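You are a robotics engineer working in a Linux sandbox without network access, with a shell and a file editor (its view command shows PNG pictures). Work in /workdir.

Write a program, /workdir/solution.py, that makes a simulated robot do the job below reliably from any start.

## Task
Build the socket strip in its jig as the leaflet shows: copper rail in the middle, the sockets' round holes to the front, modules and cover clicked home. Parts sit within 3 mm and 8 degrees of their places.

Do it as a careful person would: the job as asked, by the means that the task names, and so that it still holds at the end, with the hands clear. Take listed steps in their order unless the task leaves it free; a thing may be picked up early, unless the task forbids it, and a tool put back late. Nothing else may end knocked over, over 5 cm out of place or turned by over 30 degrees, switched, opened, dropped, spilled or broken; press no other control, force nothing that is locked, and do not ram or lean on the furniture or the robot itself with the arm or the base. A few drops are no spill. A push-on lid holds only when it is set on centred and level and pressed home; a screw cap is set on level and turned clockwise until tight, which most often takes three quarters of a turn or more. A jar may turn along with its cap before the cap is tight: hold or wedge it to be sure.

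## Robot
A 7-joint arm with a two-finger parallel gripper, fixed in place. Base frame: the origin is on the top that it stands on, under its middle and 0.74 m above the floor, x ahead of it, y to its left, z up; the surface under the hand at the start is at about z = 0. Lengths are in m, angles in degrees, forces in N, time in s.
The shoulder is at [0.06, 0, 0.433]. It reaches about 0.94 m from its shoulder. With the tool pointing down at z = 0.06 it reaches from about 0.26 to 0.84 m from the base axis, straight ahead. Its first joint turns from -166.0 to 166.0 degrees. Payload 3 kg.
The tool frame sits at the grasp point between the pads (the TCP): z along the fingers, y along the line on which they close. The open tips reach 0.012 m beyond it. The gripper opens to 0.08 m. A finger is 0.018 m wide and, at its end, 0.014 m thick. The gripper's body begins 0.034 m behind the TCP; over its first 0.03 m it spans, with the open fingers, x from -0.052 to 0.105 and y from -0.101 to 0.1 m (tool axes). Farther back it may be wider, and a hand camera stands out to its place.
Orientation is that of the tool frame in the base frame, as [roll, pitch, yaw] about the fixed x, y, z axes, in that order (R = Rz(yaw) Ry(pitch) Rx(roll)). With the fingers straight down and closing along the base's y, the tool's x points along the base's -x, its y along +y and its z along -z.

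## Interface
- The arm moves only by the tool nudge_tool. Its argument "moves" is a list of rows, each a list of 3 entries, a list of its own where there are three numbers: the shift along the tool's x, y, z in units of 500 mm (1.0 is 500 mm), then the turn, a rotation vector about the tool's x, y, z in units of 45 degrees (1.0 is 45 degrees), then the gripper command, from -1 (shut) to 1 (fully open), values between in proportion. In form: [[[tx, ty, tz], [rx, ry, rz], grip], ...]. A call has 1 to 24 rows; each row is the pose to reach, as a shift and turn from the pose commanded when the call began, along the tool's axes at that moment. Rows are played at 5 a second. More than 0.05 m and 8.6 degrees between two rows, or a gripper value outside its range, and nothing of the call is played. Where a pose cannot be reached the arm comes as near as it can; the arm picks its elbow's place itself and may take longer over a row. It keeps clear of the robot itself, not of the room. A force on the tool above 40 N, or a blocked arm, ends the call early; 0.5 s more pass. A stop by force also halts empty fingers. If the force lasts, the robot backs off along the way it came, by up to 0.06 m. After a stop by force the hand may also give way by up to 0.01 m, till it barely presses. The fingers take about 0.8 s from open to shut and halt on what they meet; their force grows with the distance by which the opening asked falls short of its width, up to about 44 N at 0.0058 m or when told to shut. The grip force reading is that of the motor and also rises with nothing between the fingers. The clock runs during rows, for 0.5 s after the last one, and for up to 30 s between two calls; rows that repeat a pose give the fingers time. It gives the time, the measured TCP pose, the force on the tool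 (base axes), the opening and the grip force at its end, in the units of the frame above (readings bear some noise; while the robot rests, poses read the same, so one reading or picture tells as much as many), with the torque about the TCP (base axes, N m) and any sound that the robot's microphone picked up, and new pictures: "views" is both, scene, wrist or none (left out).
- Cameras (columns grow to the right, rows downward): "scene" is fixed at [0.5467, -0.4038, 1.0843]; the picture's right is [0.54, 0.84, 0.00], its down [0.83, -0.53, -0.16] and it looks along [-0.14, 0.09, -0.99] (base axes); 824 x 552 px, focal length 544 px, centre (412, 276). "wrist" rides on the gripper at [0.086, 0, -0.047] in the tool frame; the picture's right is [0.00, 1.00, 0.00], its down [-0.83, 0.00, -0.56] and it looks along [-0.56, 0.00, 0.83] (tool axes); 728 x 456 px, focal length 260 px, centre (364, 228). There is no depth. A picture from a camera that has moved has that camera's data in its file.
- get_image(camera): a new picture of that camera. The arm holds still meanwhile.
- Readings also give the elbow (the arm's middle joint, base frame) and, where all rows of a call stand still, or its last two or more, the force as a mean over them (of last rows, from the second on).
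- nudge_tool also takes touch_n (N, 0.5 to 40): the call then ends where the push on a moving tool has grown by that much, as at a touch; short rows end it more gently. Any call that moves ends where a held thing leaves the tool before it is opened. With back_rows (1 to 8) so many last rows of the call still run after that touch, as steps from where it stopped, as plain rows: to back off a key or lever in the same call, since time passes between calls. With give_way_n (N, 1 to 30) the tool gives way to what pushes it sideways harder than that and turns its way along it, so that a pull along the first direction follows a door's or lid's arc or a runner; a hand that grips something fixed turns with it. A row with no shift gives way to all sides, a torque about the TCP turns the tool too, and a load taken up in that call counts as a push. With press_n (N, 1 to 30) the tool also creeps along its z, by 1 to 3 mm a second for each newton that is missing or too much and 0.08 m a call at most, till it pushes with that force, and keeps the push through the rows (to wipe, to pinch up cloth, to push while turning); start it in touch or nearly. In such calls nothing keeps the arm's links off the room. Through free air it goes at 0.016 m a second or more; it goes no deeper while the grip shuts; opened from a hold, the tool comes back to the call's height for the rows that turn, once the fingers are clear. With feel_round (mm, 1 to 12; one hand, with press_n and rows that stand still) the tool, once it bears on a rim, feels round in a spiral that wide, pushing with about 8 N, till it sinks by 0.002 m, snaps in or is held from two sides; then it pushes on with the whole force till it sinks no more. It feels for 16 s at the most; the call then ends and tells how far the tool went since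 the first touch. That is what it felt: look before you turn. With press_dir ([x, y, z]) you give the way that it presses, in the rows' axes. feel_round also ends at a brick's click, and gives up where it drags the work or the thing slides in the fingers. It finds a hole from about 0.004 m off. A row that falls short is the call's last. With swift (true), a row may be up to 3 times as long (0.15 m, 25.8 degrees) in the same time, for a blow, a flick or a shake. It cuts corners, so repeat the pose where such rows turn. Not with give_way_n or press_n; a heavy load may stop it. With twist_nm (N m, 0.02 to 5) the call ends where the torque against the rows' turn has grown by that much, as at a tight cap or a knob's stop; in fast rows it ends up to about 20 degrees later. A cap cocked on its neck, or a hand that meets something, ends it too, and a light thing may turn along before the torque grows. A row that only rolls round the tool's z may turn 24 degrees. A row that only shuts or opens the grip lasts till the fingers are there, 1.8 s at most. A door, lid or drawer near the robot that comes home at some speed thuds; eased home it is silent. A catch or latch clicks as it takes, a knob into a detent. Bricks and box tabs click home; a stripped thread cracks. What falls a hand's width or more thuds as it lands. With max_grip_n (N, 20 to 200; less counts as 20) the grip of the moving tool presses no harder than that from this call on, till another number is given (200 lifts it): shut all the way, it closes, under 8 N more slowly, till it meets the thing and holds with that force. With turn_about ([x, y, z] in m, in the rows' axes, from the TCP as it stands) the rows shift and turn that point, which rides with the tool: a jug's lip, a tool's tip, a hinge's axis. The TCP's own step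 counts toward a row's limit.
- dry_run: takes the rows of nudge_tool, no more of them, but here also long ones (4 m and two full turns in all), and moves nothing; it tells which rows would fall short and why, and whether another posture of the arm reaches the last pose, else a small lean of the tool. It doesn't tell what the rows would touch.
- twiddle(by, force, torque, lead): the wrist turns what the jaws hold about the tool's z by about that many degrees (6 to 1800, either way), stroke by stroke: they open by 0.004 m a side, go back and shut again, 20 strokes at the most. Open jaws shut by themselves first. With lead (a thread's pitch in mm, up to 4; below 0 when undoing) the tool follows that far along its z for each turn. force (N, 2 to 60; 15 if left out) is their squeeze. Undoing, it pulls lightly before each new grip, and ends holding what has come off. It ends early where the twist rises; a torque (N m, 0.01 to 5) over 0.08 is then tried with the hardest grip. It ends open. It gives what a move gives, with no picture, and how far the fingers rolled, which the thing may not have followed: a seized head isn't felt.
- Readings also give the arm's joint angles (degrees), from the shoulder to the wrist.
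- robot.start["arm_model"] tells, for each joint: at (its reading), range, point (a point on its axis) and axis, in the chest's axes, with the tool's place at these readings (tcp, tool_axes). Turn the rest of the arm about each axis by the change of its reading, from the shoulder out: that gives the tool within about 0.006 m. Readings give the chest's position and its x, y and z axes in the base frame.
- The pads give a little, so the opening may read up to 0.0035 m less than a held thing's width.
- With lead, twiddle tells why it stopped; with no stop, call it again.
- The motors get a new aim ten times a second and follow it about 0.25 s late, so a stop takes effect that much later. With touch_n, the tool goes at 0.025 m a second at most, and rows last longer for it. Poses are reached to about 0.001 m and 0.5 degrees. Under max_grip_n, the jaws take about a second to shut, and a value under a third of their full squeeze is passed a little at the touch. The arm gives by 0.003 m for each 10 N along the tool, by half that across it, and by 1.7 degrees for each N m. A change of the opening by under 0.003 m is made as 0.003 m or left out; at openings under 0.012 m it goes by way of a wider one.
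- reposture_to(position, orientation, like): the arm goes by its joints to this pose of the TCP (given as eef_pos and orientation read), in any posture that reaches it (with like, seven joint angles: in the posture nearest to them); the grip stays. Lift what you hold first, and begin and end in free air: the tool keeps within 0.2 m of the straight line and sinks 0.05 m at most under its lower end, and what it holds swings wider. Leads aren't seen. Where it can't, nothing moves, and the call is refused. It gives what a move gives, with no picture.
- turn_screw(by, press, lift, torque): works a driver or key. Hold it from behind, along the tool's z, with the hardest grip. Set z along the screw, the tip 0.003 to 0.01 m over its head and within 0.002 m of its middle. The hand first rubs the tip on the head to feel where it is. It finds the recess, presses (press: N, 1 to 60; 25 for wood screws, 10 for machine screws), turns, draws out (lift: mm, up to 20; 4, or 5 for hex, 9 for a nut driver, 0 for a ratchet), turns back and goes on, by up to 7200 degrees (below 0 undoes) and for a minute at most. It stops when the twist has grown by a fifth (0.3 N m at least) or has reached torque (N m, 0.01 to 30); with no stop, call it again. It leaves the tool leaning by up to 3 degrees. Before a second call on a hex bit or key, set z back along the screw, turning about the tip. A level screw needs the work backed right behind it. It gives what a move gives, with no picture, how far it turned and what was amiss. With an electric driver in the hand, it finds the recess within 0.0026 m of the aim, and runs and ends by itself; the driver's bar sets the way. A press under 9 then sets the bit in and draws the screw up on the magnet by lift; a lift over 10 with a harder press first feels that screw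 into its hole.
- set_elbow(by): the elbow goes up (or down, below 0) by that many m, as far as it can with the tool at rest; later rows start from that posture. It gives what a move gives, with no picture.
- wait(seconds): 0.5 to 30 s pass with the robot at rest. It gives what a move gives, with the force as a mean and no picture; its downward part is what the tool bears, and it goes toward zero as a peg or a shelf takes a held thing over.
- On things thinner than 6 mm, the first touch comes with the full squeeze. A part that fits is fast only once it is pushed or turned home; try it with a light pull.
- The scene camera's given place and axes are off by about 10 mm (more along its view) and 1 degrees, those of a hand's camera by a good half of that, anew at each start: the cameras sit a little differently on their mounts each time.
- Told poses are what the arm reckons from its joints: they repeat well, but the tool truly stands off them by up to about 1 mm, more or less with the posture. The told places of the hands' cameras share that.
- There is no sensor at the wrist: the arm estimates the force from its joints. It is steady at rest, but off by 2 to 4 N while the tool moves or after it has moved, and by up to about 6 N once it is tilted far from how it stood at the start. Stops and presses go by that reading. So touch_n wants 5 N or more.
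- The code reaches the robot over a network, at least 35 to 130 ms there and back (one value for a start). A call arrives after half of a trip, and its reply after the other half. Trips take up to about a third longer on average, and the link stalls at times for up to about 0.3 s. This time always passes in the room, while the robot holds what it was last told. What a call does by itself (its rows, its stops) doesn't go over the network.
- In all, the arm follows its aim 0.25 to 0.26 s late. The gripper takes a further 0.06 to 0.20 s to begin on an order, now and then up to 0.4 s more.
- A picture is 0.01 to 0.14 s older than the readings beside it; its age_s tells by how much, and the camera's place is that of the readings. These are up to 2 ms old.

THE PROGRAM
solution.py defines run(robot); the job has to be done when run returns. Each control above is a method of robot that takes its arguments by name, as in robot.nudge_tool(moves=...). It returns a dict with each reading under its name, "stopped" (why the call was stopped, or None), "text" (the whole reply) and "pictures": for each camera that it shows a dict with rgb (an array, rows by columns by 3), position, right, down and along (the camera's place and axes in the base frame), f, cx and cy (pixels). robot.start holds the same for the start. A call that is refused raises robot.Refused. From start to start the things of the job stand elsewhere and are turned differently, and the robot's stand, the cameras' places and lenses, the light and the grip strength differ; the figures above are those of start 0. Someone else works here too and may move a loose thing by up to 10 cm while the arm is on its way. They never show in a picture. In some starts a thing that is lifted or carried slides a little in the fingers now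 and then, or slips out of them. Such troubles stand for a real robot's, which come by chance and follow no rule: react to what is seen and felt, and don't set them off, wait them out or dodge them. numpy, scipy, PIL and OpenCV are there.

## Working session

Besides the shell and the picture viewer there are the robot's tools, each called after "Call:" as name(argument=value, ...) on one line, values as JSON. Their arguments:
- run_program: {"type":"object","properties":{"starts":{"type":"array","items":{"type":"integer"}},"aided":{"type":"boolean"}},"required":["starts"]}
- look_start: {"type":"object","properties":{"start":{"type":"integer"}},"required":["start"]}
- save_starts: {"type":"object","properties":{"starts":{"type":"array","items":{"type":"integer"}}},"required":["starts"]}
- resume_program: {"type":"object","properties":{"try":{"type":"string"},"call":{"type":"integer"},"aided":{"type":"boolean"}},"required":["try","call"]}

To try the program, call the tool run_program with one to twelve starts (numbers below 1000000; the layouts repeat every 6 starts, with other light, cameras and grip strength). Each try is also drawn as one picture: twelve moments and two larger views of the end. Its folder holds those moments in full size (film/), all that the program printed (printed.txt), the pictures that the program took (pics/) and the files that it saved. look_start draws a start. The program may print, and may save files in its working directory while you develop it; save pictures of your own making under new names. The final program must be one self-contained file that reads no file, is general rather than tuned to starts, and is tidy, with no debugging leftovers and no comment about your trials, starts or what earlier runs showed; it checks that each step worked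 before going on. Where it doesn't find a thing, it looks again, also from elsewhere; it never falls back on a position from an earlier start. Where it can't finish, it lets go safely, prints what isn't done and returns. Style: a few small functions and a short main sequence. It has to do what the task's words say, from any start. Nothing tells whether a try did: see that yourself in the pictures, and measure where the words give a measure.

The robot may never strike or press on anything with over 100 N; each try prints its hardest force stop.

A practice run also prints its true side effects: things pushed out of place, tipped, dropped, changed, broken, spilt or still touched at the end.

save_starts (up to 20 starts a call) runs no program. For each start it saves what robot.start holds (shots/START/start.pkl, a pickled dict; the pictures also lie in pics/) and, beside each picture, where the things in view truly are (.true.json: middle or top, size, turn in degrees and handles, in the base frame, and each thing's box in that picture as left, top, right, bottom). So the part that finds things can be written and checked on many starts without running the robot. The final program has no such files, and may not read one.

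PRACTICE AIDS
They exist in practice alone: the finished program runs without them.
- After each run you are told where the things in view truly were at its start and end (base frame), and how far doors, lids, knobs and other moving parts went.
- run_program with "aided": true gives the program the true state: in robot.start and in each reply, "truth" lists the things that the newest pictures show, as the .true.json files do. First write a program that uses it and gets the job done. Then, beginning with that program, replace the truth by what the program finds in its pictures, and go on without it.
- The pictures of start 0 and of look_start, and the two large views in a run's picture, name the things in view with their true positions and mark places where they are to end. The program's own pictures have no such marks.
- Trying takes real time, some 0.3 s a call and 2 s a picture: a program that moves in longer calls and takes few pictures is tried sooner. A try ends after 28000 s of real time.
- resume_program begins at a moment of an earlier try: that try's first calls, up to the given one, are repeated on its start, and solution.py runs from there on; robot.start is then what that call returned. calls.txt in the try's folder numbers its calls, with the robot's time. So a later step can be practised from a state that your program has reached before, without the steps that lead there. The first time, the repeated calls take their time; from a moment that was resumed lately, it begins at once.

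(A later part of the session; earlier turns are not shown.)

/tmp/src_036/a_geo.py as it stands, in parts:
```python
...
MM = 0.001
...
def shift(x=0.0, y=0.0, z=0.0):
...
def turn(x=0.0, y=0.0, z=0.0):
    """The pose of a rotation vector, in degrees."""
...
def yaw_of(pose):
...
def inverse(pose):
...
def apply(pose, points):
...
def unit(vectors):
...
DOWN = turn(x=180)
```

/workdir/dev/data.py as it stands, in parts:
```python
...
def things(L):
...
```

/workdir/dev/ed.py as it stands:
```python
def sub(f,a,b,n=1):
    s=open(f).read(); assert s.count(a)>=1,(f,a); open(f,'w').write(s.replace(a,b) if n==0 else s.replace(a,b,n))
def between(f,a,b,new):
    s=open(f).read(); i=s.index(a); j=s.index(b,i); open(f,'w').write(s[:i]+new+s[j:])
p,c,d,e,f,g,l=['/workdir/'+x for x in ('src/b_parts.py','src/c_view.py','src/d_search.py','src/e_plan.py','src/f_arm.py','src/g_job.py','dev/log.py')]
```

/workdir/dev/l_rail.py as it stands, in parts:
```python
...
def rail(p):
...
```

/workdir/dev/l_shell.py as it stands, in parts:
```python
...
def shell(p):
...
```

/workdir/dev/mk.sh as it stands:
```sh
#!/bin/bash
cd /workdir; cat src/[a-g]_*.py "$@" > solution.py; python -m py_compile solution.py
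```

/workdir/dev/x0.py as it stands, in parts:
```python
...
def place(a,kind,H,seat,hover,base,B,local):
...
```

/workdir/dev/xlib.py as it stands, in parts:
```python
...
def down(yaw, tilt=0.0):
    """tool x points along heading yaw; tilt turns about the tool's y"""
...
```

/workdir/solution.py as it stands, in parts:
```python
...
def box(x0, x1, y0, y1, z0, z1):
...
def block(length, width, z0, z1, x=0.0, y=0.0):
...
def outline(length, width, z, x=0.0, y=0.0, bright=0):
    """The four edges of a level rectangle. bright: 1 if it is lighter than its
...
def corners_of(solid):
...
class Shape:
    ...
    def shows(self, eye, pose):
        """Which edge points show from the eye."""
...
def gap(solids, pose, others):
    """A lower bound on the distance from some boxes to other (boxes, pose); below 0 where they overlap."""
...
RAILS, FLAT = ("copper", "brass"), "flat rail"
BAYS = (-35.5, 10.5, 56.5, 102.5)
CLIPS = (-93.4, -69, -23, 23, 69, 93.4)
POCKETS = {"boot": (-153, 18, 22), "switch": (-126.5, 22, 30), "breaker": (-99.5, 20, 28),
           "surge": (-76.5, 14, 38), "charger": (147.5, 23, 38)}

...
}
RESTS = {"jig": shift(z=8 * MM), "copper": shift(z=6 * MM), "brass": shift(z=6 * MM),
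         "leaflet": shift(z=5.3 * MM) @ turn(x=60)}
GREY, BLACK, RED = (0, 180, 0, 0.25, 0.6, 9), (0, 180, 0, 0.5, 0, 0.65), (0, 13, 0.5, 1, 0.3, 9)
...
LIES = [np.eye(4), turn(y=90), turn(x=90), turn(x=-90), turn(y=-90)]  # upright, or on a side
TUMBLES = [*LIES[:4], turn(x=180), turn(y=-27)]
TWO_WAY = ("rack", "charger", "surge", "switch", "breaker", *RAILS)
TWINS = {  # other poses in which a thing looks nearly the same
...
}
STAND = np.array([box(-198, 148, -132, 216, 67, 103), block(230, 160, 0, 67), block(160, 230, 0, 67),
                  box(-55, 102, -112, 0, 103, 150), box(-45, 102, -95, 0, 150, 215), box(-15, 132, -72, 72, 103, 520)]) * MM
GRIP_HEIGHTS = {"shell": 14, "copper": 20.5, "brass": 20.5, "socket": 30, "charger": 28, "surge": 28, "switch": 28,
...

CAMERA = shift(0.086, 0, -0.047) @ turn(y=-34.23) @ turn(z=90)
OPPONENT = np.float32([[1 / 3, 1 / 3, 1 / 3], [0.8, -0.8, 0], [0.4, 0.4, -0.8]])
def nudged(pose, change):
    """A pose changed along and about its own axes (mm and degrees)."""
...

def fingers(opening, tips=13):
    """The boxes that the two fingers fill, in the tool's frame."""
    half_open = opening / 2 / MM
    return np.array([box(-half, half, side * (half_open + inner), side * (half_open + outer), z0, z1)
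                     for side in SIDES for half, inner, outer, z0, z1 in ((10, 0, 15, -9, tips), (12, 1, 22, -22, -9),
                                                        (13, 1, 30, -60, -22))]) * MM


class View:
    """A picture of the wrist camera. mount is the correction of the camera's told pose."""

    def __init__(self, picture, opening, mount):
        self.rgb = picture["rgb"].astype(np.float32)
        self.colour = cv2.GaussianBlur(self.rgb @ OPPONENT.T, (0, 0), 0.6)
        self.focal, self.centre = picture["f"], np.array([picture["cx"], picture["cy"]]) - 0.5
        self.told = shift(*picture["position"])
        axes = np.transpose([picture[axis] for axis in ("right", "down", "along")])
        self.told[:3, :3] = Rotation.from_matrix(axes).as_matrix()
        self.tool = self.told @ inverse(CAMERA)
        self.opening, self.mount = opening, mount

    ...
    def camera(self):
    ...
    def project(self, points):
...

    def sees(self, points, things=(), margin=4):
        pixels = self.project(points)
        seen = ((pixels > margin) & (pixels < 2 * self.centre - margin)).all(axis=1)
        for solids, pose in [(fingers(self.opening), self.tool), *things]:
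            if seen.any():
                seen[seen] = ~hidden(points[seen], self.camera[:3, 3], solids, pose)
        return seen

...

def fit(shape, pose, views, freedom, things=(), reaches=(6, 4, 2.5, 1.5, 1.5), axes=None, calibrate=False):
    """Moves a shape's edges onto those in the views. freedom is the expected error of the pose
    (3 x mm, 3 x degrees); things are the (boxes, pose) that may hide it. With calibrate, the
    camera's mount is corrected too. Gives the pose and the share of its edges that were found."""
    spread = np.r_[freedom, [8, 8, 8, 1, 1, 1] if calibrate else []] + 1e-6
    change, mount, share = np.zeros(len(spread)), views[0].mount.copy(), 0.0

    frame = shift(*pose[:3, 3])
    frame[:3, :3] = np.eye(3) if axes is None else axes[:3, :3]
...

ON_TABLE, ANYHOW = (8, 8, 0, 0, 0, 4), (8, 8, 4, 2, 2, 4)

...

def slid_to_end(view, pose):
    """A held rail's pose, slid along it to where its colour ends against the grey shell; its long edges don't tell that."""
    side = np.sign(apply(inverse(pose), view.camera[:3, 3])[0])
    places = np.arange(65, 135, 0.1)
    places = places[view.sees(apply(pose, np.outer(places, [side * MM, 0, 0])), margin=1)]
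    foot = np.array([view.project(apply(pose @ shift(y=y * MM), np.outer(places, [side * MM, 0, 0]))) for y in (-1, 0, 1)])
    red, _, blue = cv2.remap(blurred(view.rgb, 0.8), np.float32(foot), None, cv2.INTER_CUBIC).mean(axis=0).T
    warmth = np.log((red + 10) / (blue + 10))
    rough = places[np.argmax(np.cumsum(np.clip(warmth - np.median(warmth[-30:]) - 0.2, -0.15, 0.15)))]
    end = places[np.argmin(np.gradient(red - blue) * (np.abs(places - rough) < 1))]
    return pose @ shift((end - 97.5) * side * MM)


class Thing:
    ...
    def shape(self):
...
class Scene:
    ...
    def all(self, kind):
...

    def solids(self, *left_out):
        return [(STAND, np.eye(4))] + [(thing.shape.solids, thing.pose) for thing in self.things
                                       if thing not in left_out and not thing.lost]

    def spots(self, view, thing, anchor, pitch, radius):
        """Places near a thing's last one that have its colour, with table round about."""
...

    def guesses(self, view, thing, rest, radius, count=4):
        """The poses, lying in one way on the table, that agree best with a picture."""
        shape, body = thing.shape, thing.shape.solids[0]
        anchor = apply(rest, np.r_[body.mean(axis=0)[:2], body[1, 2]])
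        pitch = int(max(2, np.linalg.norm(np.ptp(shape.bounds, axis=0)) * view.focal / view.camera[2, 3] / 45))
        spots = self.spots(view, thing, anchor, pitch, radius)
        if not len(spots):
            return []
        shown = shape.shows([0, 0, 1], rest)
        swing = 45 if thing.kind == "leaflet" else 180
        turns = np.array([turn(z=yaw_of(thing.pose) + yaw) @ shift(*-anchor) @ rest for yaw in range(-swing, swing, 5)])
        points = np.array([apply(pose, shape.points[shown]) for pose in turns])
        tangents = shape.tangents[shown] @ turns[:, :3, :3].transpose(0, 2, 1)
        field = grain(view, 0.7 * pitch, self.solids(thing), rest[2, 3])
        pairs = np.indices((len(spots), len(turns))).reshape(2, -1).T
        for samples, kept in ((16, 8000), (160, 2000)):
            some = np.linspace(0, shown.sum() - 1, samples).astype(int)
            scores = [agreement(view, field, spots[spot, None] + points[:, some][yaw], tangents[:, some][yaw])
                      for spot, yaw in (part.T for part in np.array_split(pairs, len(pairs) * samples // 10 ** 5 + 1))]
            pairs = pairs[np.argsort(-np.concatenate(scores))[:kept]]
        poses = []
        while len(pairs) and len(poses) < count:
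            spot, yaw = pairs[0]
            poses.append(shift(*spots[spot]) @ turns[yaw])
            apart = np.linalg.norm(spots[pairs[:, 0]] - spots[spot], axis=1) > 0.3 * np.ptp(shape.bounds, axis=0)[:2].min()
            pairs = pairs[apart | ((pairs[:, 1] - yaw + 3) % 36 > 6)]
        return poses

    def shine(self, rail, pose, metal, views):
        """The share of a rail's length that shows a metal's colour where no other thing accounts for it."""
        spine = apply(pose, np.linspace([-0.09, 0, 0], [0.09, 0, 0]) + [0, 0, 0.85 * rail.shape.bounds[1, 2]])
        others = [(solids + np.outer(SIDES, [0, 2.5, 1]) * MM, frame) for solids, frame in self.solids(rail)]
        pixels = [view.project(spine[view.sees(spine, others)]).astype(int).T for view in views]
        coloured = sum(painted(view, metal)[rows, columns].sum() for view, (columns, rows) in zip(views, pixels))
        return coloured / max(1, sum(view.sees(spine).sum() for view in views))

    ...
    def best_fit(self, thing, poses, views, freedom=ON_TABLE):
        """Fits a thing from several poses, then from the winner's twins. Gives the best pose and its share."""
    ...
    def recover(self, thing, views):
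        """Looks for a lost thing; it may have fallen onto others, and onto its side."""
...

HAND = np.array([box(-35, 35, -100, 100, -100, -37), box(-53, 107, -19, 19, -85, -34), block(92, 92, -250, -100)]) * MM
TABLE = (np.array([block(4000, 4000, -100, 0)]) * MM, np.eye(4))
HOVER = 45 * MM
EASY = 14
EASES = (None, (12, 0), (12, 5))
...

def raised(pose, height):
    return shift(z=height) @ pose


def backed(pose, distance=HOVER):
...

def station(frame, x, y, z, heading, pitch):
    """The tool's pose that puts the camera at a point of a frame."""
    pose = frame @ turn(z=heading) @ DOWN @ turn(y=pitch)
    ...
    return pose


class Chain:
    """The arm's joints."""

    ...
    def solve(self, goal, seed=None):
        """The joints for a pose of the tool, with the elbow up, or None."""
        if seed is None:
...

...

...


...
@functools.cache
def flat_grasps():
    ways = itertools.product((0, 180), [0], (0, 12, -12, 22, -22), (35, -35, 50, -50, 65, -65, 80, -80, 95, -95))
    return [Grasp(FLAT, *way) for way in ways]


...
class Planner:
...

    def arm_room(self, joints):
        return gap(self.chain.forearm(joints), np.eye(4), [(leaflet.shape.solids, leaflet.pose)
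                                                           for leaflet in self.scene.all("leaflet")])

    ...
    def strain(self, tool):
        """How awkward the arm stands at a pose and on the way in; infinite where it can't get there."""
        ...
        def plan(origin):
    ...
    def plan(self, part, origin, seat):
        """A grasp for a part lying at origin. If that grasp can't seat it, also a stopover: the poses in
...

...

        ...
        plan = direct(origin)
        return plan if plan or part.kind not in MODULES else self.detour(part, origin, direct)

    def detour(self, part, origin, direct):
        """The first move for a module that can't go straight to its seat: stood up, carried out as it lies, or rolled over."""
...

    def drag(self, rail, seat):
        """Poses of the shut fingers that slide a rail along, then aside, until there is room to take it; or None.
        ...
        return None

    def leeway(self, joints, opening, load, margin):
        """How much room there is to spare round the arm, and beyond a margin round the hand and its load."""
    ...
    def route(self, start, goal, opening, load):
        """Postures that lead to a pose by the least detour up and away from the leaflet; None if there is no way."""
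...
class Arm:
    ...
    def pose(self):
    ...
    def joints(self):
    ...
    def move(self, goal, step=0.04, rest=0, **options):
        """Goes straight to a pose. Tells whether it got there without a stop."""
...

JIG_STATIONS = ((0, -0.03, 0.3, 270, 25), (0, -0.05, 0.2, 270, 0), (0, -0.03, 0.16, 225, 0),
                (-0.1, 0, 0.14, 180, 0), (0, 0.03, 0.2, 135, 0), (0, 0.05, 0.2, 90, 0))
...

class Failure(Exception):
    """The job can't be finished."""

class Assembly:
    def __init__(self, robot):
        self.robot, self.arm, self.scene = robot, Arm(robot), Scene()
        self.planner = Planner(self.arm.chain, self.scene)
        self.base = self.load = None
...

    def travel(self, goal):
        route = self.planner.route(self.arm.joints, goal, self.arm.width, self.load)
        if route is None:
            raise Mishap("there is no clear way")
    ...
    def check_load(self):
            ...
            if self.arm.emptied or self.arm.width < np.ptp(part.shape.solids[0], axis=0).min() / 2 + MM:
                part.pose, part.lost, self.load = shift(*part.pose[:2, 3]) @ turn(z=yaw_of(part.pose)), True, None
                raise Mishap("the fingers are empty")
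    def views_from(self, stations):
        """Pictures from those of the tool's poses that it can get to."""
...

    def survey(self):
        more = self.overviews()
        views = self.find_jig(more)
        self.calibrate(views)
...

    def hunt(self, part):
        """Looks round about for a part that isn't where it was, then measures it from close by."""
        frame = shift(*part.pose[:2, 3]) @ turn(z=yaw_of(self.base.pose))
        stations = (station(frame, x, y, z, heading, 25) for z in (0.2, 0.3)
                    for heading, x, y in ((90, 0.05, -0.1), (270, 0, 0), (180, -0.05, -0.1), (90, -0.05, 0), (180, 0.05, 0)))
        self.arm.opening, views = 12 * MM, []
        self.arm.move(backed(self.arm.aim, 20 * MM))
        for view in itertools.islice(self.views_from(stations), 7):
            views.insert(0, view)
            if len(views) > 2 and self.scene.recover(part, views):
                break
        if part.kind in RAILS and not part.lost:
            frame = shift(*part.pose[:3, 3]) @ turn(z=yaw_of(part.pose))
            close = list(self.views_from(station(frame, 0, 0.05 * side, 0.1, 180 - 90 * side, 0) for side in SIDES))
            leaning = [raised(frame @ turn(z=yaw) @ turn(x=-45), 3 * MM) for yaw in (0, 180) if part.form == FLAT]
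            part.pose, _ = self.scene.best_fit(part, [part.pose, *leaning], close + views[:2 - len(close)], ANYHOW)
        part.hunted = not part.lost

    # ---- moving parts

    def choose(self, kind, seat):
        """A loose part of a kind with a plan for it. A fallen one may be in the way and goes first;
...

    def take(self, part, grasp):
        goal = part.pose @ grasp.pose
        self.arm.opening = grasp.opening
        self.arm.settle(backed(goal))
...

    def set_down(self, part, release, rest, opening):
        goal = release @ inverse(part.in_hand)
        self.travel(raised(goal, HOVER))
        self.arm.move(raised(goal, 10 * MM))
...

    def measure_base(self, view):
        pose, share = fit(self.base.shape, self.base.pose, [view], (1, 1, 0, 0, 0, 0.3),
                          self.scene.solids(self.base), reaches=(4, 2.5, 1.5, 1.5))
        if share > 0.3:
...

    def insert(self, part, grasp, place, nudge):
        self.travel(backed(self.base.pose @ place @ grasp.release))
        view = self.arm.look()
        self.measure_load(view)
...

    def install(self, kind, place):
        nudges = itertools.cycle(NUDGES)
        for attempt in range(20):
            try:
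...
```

View /tmp/a.png

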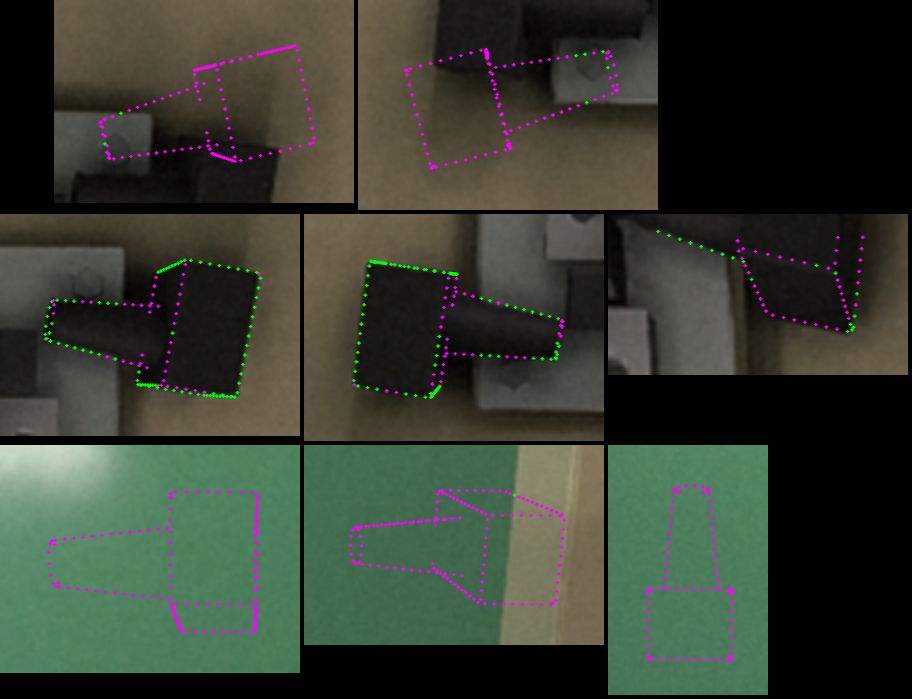

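```bash
cd /workdir; cp -r src /tmp/src_039; awk 'length>120{print FILENAME":"FNR": "length": "$0}' src/*.py; python -m pyflakes solution.py 2>&1 | head; python -m pycodestyle --version
```

```text
src/b_parts.py:63: 121:     edges += [((a + 4, y, z), (b - 4, y, z), 0) for a, b in zip(CLIPS, CLIPS[1:]) for y, z in ((-6.15, 2.8), (5.3, 4.4))]
src/b_parts.py:96: 124:                             outline(17.7, 30, 35.6) + outline(12.3, 5, 35.7, 0, -8, -1) + outline(12.3, 5, 35.7, 0, 8, -1)),
src/b_parts.py:98: 129:     "switch": module_shape(21.4, 29.3, 31.5, block(14.5, 23.3, 31, 38.2), outline(14.5, 23.3, 38.2) + outline(14.5, 23.3, 31.7)),
src/b_parts.py:121: 124:                   box(-55, 102, -112, 0, 103, 150), box(-45, 102, -95, 0, 150, 215), box(-15, 132, -72, 72, 103, 520)]) * MM
src/d_search.py:47: 124:     """A held rail's pose, slid along it to where its colour ends against the grey shell; its long edges don't tell that."""
src/d_search.py:51: 123:     foot = np.array([view.project(apply(pose @ shift(y=y * MM), np.outer(places, [side * MM, 0, 0]))) for y in (-1, 0, 1)])
src/d_search.py:123: 123:             apart = np.linalg.norm(spots[pairs[:, 0]] - spots[spot], axis=1) > 0.3 * np.ptp(shape.bounds, axis=0)[:2].min()
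src/e_plan.py:67: 125:         result = least_squares(misses, np.clip(seed, self.low + 1, self.high - 1), bounds=(self.low, self.high), max_nfev=40)
src/e_plan.py:99: 122:     """Grasps from any slant, for a module that has fallen over; the fingertips are some depth inside its nearest edge."""
src/e_plan.py:131: 124:     """Where a part can be let go to end at a pose on the table: tilted so that the hand stands more upright, and lifted."""
src/e_plan.py:171: 128:         queue = sorted((choice[i].cost - 6 * min(room / MM, 6), i, False) for i, room in enumerate(rooms) if room > self.margin)
src/e_plan.py:190: 132:         return [pose for pose in poses if gap(rail.shape.solids, pose @ TIPPED @ shift(y=4 * MM), self.scene.solids(rail)) > 3 * MM]
src/e_plan.py:221: 127:         """The first move for a module that can't go straight to its seat: stood up, carried out as it lies, or rolled over."""
src/e_plan.py:247: 124:             paths = (path for path in paths if all(self.room(raised(pose, -2 * MM), 0, others) > 0.5 * MM for pose in path))
src/f_arm.py:42: 122:         rows = [[list(along * share / 0.5), list(about * share / 45), grip] for share in np.linspace(0, 1, count + 1)[1:]]
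src/f_arm.py:64: 121:         """Goes by the joints to a posture, or in short straight moves if that is refused. Tells whether it got there."""
src/g_job.py:11: 124: NUDGES = [shift(x * MM, y * MM) for x, y in ((0, 0), (-0.7, 0), (0.7, 0), (0, 0), (0, 0.7), (0, -0.7), (-1.4, 0), (1.4, 0))]
src/g_job.py:127: 125:                     for heading, x, y in ((90, 0.05, -0.1), (270, 0, 0), (180, -0.05, -0.1), (90, -0.05, 0), (180, 0.05, 0)))
src/g_job.py:184: 121:             pose, share = fit(part.shape, part.pose, [view], (0, 3, 0, 0, 0, 1), self.scene.solids(part), axes=part.pose)
src/g_job.py:241: 122:             slid, slid_share = max((fit(shape, raised(held, -drop * MM), [view], (4, 0.5, 2, 0.3, 4, 0.5), axes=view.tool,
src/g_job.py:300: 122:         """Feels whether both ends of a rail are down. A high end is pinched into line and drawn off the wall under it."""
python3.13: No module named pyflakes
python3.13: No module named pycodestyle
```

```bash
cd /workdir; python - <<'E'
exec(open('/workdir/dev/ed.py').read())
a='/workdir/src/a_geo.py'
s=open(a).read()
open(a,'w').write('''"""Builds the socket strip in its jig, in the leaflet's order.

Everything is found by fitting edge models of the kit to pictures of the wrist camera, which is first calibrated
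on the jig. Each part is measured again just before it is gripped and once more in the hand, is pushed home until
it snaps, and is checked in its seat. Parts that have been moved or have slipped out are looked for anew.
Poses are 4 x 4 matrices, in m; angles are in degrees.
"""
'''+s)

# ---- parts
sub(p,'''    edges += [((a + 4, y, z), (b - 4, y, z), 0) for a, b in zip(CLIPS, CLIPS[1:]) for y, z in ((-6.15, 2.8), (5.3, 4.4))]
''','''    edges += [((a + 4, y, z), (b - 4, y, z), 0) for a, b in zip(CLIPS, CLIPS[1:])
              for y, z in ((-6.15, 2.8), (5.3, 4.4))]
''')
sub(p,'''                            outline(17.7, 30, 35.6) + outline(12.3, 5, 35.7, 0, -8, -1) + outline(12.3, 5, 35.7, 0, 8, -1)),''',
'''                            outline(17.7, 30, 35.6)
                            + outline(12.3, 5, 35.7, 0, -8, -1) + outline(12.3, 5, 35.7, 0, 8, -1)),''')
sub(p,'''block(14.5, 23.3, 31, 38.2), outline''','''block(14.5, 23.3, 31, 38.2),
                           outline''')
sub(p,'''STAND = np.array([box(-198, 148, -132, 216, 67, 103), block(230, 160, 0, 67), block(160, 230, 0, 67),
                  box(-55, 102, -112, 0, 103, 150), box(-45, 102, -95, 0, 150, 215), box(-15, 132, -72, 72, 103, 520)]) * MM''',
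'''STAND = MM * np.array([  # what the arm itself stands on
    block(230, 160, 0, 67), block(160, 230, 0, 67), box(-198, 148, -132, 216, 67, 103),
    box(-55, 102, -112, 0, 103, 150), box(-45, 102, -95, 0, 150, 215), box(-15, 132, -72, 72, 103, 520),
])''')
sub(p,'''BAYS = (-35.5, 10.5, 56.5, 102.5)
CLIPS = (-93.4, -69, -23, 23, 69, 93.4)
POCKETS = {"boot": (-153, 18, 22), "switch": (-126.5, 22, 30), "breaker": (-99.5, 20, 28),
           "surge": (-76.5, 14, 38), "charger": (147.5, 23, 38)}''','''BAYS = (-35.5, 10.5, 56.5, 102.5)  # the sockets' places along the shell
CLIPS = (-93.4, -69, -23, 23, 69, 93.4)  # the clips' places along a rail
POCKETS = {  # place along the shell, length and width
    "boot": (-153, 18, 22), "switch": (-126.5, 22, 30), "breaker": (-99.5, 20, 28),
    "surge": (-76.5, 14, 38), "charger": (147.5, 23, 38),
}''')
sub(p,'''RESTS = {"jig": shift(z=8 * MM), "copper": shift(z=6 * MM), "brass": shift(z=6 * MM),
         "leaflet": shift(z=5.3 * MM) @ turn(x=60)}''','''RESTS = {  # how things stand whose origin isn't on the table
    "jig": shift(z=8 * MM), "leaflet": shift(z=5.3 * MM) @ turn(x=60), **dict.fromkeys(RAILS, shift(z=6 * MM)),
}''')
sub(p,'''TUMBLES = [*LIES[:4], turn(x=180), turn(y=-27)]
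TWO_WAY = ("rack", "charger", "surge", "switch", "breaker", *RAILS)''','''TUMBLES = [*LIES[:4], turn(x=180), turn(y=-27)]  # also upside down, or propped up at one end
TWO_WAY = ("rack", "charger", "surge", "switch", "breaker", *RAILS)  # the same after half a turn''')

# ---- view
between(c,'def fingers(','class View','''def fingers(opening, tips=13):
    """The boxes that the two fingers fill, in the tool's frame."""
    gape = opening / 2 / MM
    sections = (10, 0, 15, -9, tips), (12, 1, 22, -22, -9), (13, 1, 30, -60, -22)
    return MM * np.array([box(-half, half, side * (gape + inner), side * (gape + outer), z0, z1)
                          for side in SIDES for half, inner, outer, z0, z1 in sections])


''')
s=open(c).read(); i=s.index('def fit(')
open(c,'w').write(s[:i]+'''def edge_matches(shape, pose, views, things, reach):
    """For each view that shows a shape: the view, the points that it shows, and the edges found near them."""
    points, tangents, matches = apply(pose, shape.points), shape.tangents @ pose[:3, :3].T, []
    for view in views:
        seen = view.sees(points, things) & shape.shows(view.camera[:3, 3], pose)
        if seen.any():
            edges = view.edges(points[seen], tangents[seen], shape.bright[seen], reach)
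            matches.append((view, shape.points[seen], *edges))
    return matches


def robust_step(misses, change, spread, contrast, reach):
    """A least squares step that discounts far misses and keeps the whole change within its expected spread."""
    base, step = misses(change), np.zeros(len(spread))
    slopes = np.array([(misses(change + probe) - base) / 0.01 for probe in np.eye(len(spread)) * 0.01]).T
    for scale in (reach, reach / 2, reach / 3, reach / 3):
        weights = contrast / (1 + ((base + slopes @ step) / scale) ** 2) / reach ** 2
        step = -np.linalg.solve(slopes.T * weights @ slopes + np.diag(spread ** -2),
                                slopes.T * weights @ base + change / spread ** 2)
    return step


def fit(shape, pose, views, freedom, things=(), reaches=(6, 4, 2.5, 1.5, 1.5), axes=None, calibrate=False):
    """Moves a shape's edges onto those in the views. freedom is the expected error of the pose (3 x mm,
    3 x degrees) in the given axes; things are the (boxes, pose) that may hide it. With calibrate, the
    camera's mount is corrected too. Gives the pose and the share of its edges that were found."""
    spread = np.r_[freedom, [8, 8, 8, 1, 1, 1] if calibrate else []] + 1e-6
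    change, mount, frame = np.zeros(len(spread)), views[0].mount.copy(), shift(*pose[:3, 3])
    frame[:3, :3] = np.eye(3) if axes is None else axes[:3, :3]
    local = inverse(frame) @ pose

    def misses(change):
        if calibrate:
            views[0].mount[:] = mount + change[6:]
        moved = nudged(frame, change[:6]) @ local
        return np.concatenate([((view.project(apply(moved, points)) - places) * normals).sum(axis=1)
                               for view, points, places, normals, _ in matches])

    for reach in reaches:
        matches = edge_matches(shape, nudged(frame, change[:6]) @ local, views, things, reach)
        if sum(len(match[1]) for match in matches) < 12:
            return pose, 0.0
        contrast = np.concatenate([match[4] for match in matches])
        change = change + robust_step(misses, change, spread, contrast, reach)
        share = np.mean(contrast * np.exp(-misses(change) ** 2))
    return nudged(frame, change[:6]) @ local, share
''')
sub(c,'''        self.told = shift(*picture["position"])''','''        self.told = shift(*picture["position"])''')
sub(c,'''    def sees(self, points, things=(), margin=4):
''','''    def sees(self, points, things=(), margin=4):
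        """Which points are in the picture, and not behind the fingers or one of the things."""
''')
sub(c,"CAMERA = shift(0.086, 0, -0.047) @ turn(y=-34.23) @ turn(z=90)","CAMERA = shift(0.086, 0, -0.047) @ turn(y=-34.23) @ turn(z=90)  # in the tool's frame")

# ---- search
sub(d,"ON_TABLE, ANYHOW = (8, 8, 0, 0, 0, 4), (8, 8, 4, 2, 2, 4)","ON_TABLE, ANYHOW = (8, 8, 0, 0, 0, 4), (8, 8, 4, 2, 2, 4)  # freedoms for fit")
between(d,'def slid_to_end','    red, _, blue','''def distinct(pairs, spots, distance, count):
    """The first few pairs of a spot's and a yaw's number that aren't near an earlier one, or its half turn."""
    kept = []
    while len(pairs) and len(kept) < count:
        spot, yaw = pairs[0]
        kept.append((spot, yaw))
        apart = np.linalg.norm(spots[pairs[:, 0]] - spots[spot], axis=1) > distance
        pairs = pairs[apart | ((pairs[:, 1] - yaw + 3) % 36 > 6)]
    return kept


def slid_to_end(view, pose):
    """A held rail's pose, slid along it to where its colour ends against the grey shell."""
    side = np.sign(apply(inverse(pose), view.camera[:3, 3])[0])
    places = np.arange(65, 135, 0.1)
    places = places[view.sees(apply(pose, np.outer(places, [side * MM, 0, 0])), margin=1)]
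    line = np.outer(places, [side * MM, 0, 0])
    foot = np.array([view.project(apply(pose @ shift(y=y * MM), line)) for y in (-1, 0, 1)])
''')
between(d,'''        poses = []
        while len(pairs)''','    def shine','''        apart = 0.3 * np.ptp(shape.bounds, axis=0)[:2].min()
        return [shift(*spots[spot]) @ turns[yaw] for spot, yaw in distinct(pairs, spots, apart, 4)]

''')
sub(d,"def guesses(self, view, thing, rest, radius, count=4):","def guesses(self, view, thing, rest, radius):")
sub(d,'''    def solids(self, *left_out):
''','''    def solids(self, *left_out):
        """The (boxes, pose) of everything whose place is known."""
''')

# ---- plan
sub(e,'''HAND = np.array([box(-35, 35, -100, 100, -100, -37), box(-53, 107, -19, 19, -85, -34), block(92, 92, -250, -100)]) * MM''','''HAND = MM * np.array([box(-35, 35, -100, 100, -100, -37), box(-53, 107, -19, 19, -85, -34), block(92, 92, -250, -100)])''')
between(e,'EASY = 14','def raised','''EASY = 14  # the most strain at which the arm still works exactly
EASES = (None, (12, 0), (12, 5))  # tilt and lift at which a part may be let go
TIPPED = shift(0, 5 * MM, -7.7 * MM)  # where a flat rail comes to stand when it tips off a ledge
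DETOURS = (  # mm up and away from the leaflet
    (0, 0), (20, 0), (45, 0), (80, 0), (0, 60), (130, 0), (25, 120), (200, 0), (80, 160), (280, 0),
)


''')
sub(e,'''        result = least_squares(misses, np.clip(seed, self.low + 1, self.high - 1), bounds=(self.low, self.high), max_nfev=40)''','''        seed = np.clip(seed, self.low + 1, self.high - 1)
        result = least_squares(misses, seed, bounds=(self.low, self.high), max_nfev=40)''')
sub(e,'''    """The arm's joints."""''','''    """The arm's joints, within ranges that keep its elbow up."""''')
sub(e,'''"""The joints for a pose of the tool, with the elbow up, or None."""''','''"""The joints for a pose of the tool, or None."""''')
sub(e,'''"""Grasps from any slant, for a module that has fallen over; the fingertips are some depth inside its nearest edge."""''','''"""Grasps from any slant, for a module that has fallen over; the tips are some depth inside its nearest edge."""''')
sub(e,'''"""Where a part can be let go to end at a pose on the table: tilted so that the hand stands more upright, and lifted."""''','''"""Where to let a part go so that it ends at a pose: tilted to keep the hand more upright, and lifted."""''')
sub(e,'''def flat_grasps():
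''','''def flat_grasps():
    """Grasps for a rail that lies on its side."""
''')
sub(e,'''        queue = sorted((choice[i].cost - 6 * min(room / MM, 6), i, False) for i, room in enumerate(rooms) if room > self.margin)''','''        queue = sorted((choice[i].cost - 6 * min(room / MM, 6), i, False)
                       for i, room in enumerate(rooms) if room > self.margin)''')
sub(e,'''        return [pose for pose in poses if gap(rail.shape.solids, pose @ TIPPED @ shift(y=4 * MM), self.scene.solids(rail)) > 3 * MM]''','''        landing = TIPPED @ shift(y=4 * MM)
        return [pose for pose in poses if gap(rail.shape.solids, pose @ landing, self.scene.solids(rail)) > 3 * MM]''')
sub(e,'''"""The first move for a module that can't go straight to its seat: stood up, carried out as it lies, or rolled over."""''','''"""The first move of a module that can't go straight to its seat: stand it up, carry it out, or roll it."""''')
sub(e,"def detour(","def first_move("); sub(e,"self.detour(","self.first_move(")
between(e,'    def drag(','    def leeway','''    def slides(self, rail):
        """Free ways to slide a rail along, then aside, each as a list of motions; the shortest come first.
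        None leads away from the arm's base, as the fingers would dig in."""
        others, level = self.scene.solids(rail), levelled(rail.pose)
        tight = min(gap(rail.shape.solids, raised(rail.pose, 1.5 * MM), others), 0) - 0.5 * MM
        outward = unit(level[:2, 3] - self.chain.points[0, :2]) @ level[:2, :2]
        slides = itertools.product((0, 30, -30, 55, -55, 80, -80, 120, -120, 170, -170),
                                   (0, 4, -4, 9, -9, 16, -16, 30, -30), (0, 3, -3, 6, -6))
        slides = [slide for slide in slides if any(slide[:2]) and (np.sign(slide[:2]) * outward).max() < 0.55]
        for x, y, yaw in sorted(slides, key=lambda slide: np.abs(slide) @ [1, 1, 4]):
            steps = [level @ shift(x * MM * along, y * MM * aside) @ turn(z=yaw * aside) @ inverse(level)
                     for along, aside in ((0, 0), (1 / 3, 0), (2 / 3, 0), (1, 0), (1, 0.5), (1, 1))]
            if all(gap(rail.shape.solids, raised(step @ rail.pose, 1.5 * MM), others) >= tight for step in steps):
                yield steps

    def drag(self, rail, seat):
        """Poses of the shut fingers that drag a rail to where there is room to take it; or None."""
        others, level = self.scene.solids(rail), levelled(rail.pose)
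        top = apply(rail.pose, corners_of(rail.shape.bounds))[:, 2].max()
        presses = [level @ shift(x * MM, y * MM, top + 14 * MM) @ turn(z=heading) @ DOWN
                   for x in (0, 40, -40) for y in (0, 6, -6, 11, -11) for heading in (90, 270, 180)]
        for steps in self.slides(rail):
            if self.plan(rail, steps[-1] @ raised(level, rail.pose[2, 3]), seat):
                for path in ([step @ press for step in steps] for press in presses):
                    free = all(self.room(raised(pose, -2 * MM), 0, others) > 0.5 * MM for pose in path)
                    if free and self.strain(path[0]) < EASY:
                        return path[0], path[3], path[5]
        return None

''')
sub(e,'''def station(''','''def levelled(pose):
    """The level pose on the table under a pose."""
    return shift(*pose[:2, 3]) @ turn(z=yaw_of(pose))


def station(''')
sub(e,'''    def arm_room(self, joints):
''','''    def arm_room(self, joints):
        """The gap between the forearm and the leaflet, the one thing that stands so high."""
''')

# ---- arm
sub(f,'''        rows = [[list(along * share / 0.5), list(about * share / 45), grip] for share in np.linspace(0, 1, count + 1)[1:]]''','''        shares = np.linspace(0, 1, count + 1)[1:]
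        rows = [[list(along * share / 0.5), list(about * share / 45), grip] for share in shares]''')
sub(f,'''"""Goes by the joints to a posture, or in short straight moves if that is refused. Tells whether it got there."""''','''"""Goes to a posture by the joints, else in short straight moves. Tells whether it got there."""''')

# ---- job
between(g,'JIG_STATIONS','class Failure','''JIG_STATIONS = (  # the camera's x, y, z in the jig's frame, the hand's heading and its pitch
    (0, -0.03, 0.3, 270, 25), (0, -0.05, 0.2, 270, 0), (0, -0.03, 0.16, 225, 0),
    (-0.1, 0, 0.14, 180, 0), (0, 0.03, 0.2, 135, 0), (0, 0.05, 0.2, 90, 0),
)
TABLE_STATIONS = ((-0.15, 0, 0.3, 150, 34), (0.15, 0.08, 0.3, 90, 34), (0.15, -0.08, 0.3, 270, 34))
HUNT_STATIONS = [(x, y, z, heading, 25) for z in (0.2, 0.3) for x, y, heading in (
    (0.05, -0.1, 90), (0, 0, 270), (-0.05, -0.1, 180), (-0.05, 0, 90), (0.05, 0, 180))]
FIRST_TOUCH = {"socket": 5.5 * MM}  # how far above its seat a part meets its catches
SILENT = ("shell", "boot")  # these go home without a snap
RAIL_TOUCH = 25.5 * MM  # the tool's height over a rail's foot when the shut fingers touch its top
NUDGES = [shift(x * MM, y * MM) for x, y in (  # offsets for one attempt after another
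    (0, 0), (-0.7, 0), (0.7, 0), (0, 0), (0, 0.7), (0, -0.7), (-1.4, 0), (1.4, 0))]


''')
sub(g,'''class Assembly:
''','''class Assembly:
    """The job. base is what the next part goes into, first the jig and then the shell; load is the held part."""

''')
sub(g,"part.pose, part.lost, self.load = shift(*part.pose[:2, 3]) @ turn(z=yaw_of(part.pose)), True, None","part.pose, part.lost, self.load = levelled(part.pose), True, None")
between(g,'    def hunt(','    # ---- moving parts','''    def hunt(self, part):
        """Looks round about for a part that isn't where it was."""
        frame = shift(*part.pose[:2, 3]) @ turn(z=yaw_of(self.base.pose))
        self.arm.opening, views = 12 * MM, []
        self.arm.move(backed(self.arm.aim, 20 * MM))
        for view in itertools.islice(self.views_from(station(frame, *place) for place in HUNT_STATIONS), 7):
            views.insert(0, view)
            if len(views) > 2 and self.scene.recover(part, views):
                break
        part.hunted = not part.lost
        if part.hunted and part.kind in RAILS:
            self.measure_rail(part, views)

    def measure_rail(self, rail, views):
        """Measures a fallen rail from close by on both sides; it may lean on something."""
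        frame = raised(levelled(rail.pose), rail.pose[2, 3])
        close = list(self.views_from(station(frame, 0, 0.05 * side, 0.1, 180 - 90 * side, 0) for side in SIDES))
        leaning = [raised(frame @ turn(z=yaw) @ turn(x=-45), 3 * MM) for yaw in (0, 180) if rail.form == FLAT]
        rail.pose, _ = self.scene.best_fit(rail, [rail.pose, *leaning], close + views[:2 - len(close)], ANYHOW)

''')
sub(g,'''            pose, share = fit(part.shape, part.pose, [view], (0, 3, 0, 0, 0, 1), self.scene.solids(part), axes=part.pose)''','''            pose, share = fit(part.shape, expected, [view], (0, 3, 0, 0, 0, 1), self.scene.solids(part), axes=expected)''')
sub(g,'''            slid, slid_share = max((fit(shape, raised(held, -drop * MM), [view], (4, 0.5, 2, 0.3, 4, 0.5), axes=view.tool,
                                        reaches=(reach, 6, 4, 2.5, 1.5, 1.5))
                                    for drop in range(-2, 13, 2) for reach in (6, 14)), key=lambda result: result[1])''','''            slides = [fit(shape, raised(held, -drop * MM), [view], (4, 0.5, 2, 0.3, 4, 0.5), axes=view.tool,
                          reaches=(reach, 6, 4, 2.5, 1.5, 1.5)) for drop in range(-2, 13, 2) for reach in (6, 14)]
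            slid, slid_share = max(slides, key=lambda result: result[1])''')
sub(g,'''"""Feels whether both ends of a rail are down. A high end is pinched into line and drawn off the wall under it."""''','''"""Feels whether both ends of a rail are down. A high end is pinched into line and drawn off its perch."""''')
sub(g,'''    def take(self, part, grasp):
''','''    def take(self, part, grasp):
        """Grips a part and lifts it. The place that the shell leaves is free for stopovers."""
''')
sub(g,'''    def set_down(self, part, release, rest, opening):
''','''    def set_down(self, part, release, rest, opening):
        """Lets the held part go at one pose, from which it comes to rest at another."""
''')
sub(g,'''    def measure_base(self, view):
''','''    def measure_base(self, view):
        """Corrects the pose of the base, and with it those of the parts that sit in it."""
''')
sub(g,'''    def insert(self, part, grasp, place, nudge):
''','''    def insert(self, part, grasp, place, nudge):
        """Lines the held part up over its place in the base, puts it in and lets go."""
''')
sub(g,'''    def install(self, kind, place):
''','''    def install(self, kind, place):
        """Puts one part of a kind in its place. A part that keeps jamming is put back and gripped anew."""
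''')
sub(g,'''    def survey(self):
''','''    def survey(self):
        """Finds the jig, calibrates the camera on it, then finds the rest of the kit."""
''')
sub(g,'''    def travel(self, goal):
''','''    def travel(self, goal):
        """Takes the tool to a pose by a clear route."""
''')
E
dev/mk.sh; awk 'length>120{print FILENAME":"FNR": "length": "$0}' src/*.py; wc solution.py; python /tmp/t_boot.py 2>&1 | diff - /tmp/b1.txt && echo same
```

```text
 1375  8937 70381 solution.py
same
```

```bash
cd /workdir; dev/mk.sh dev/log.py; cp -r src /tmp/src_039b
```

```text
(no output)
```

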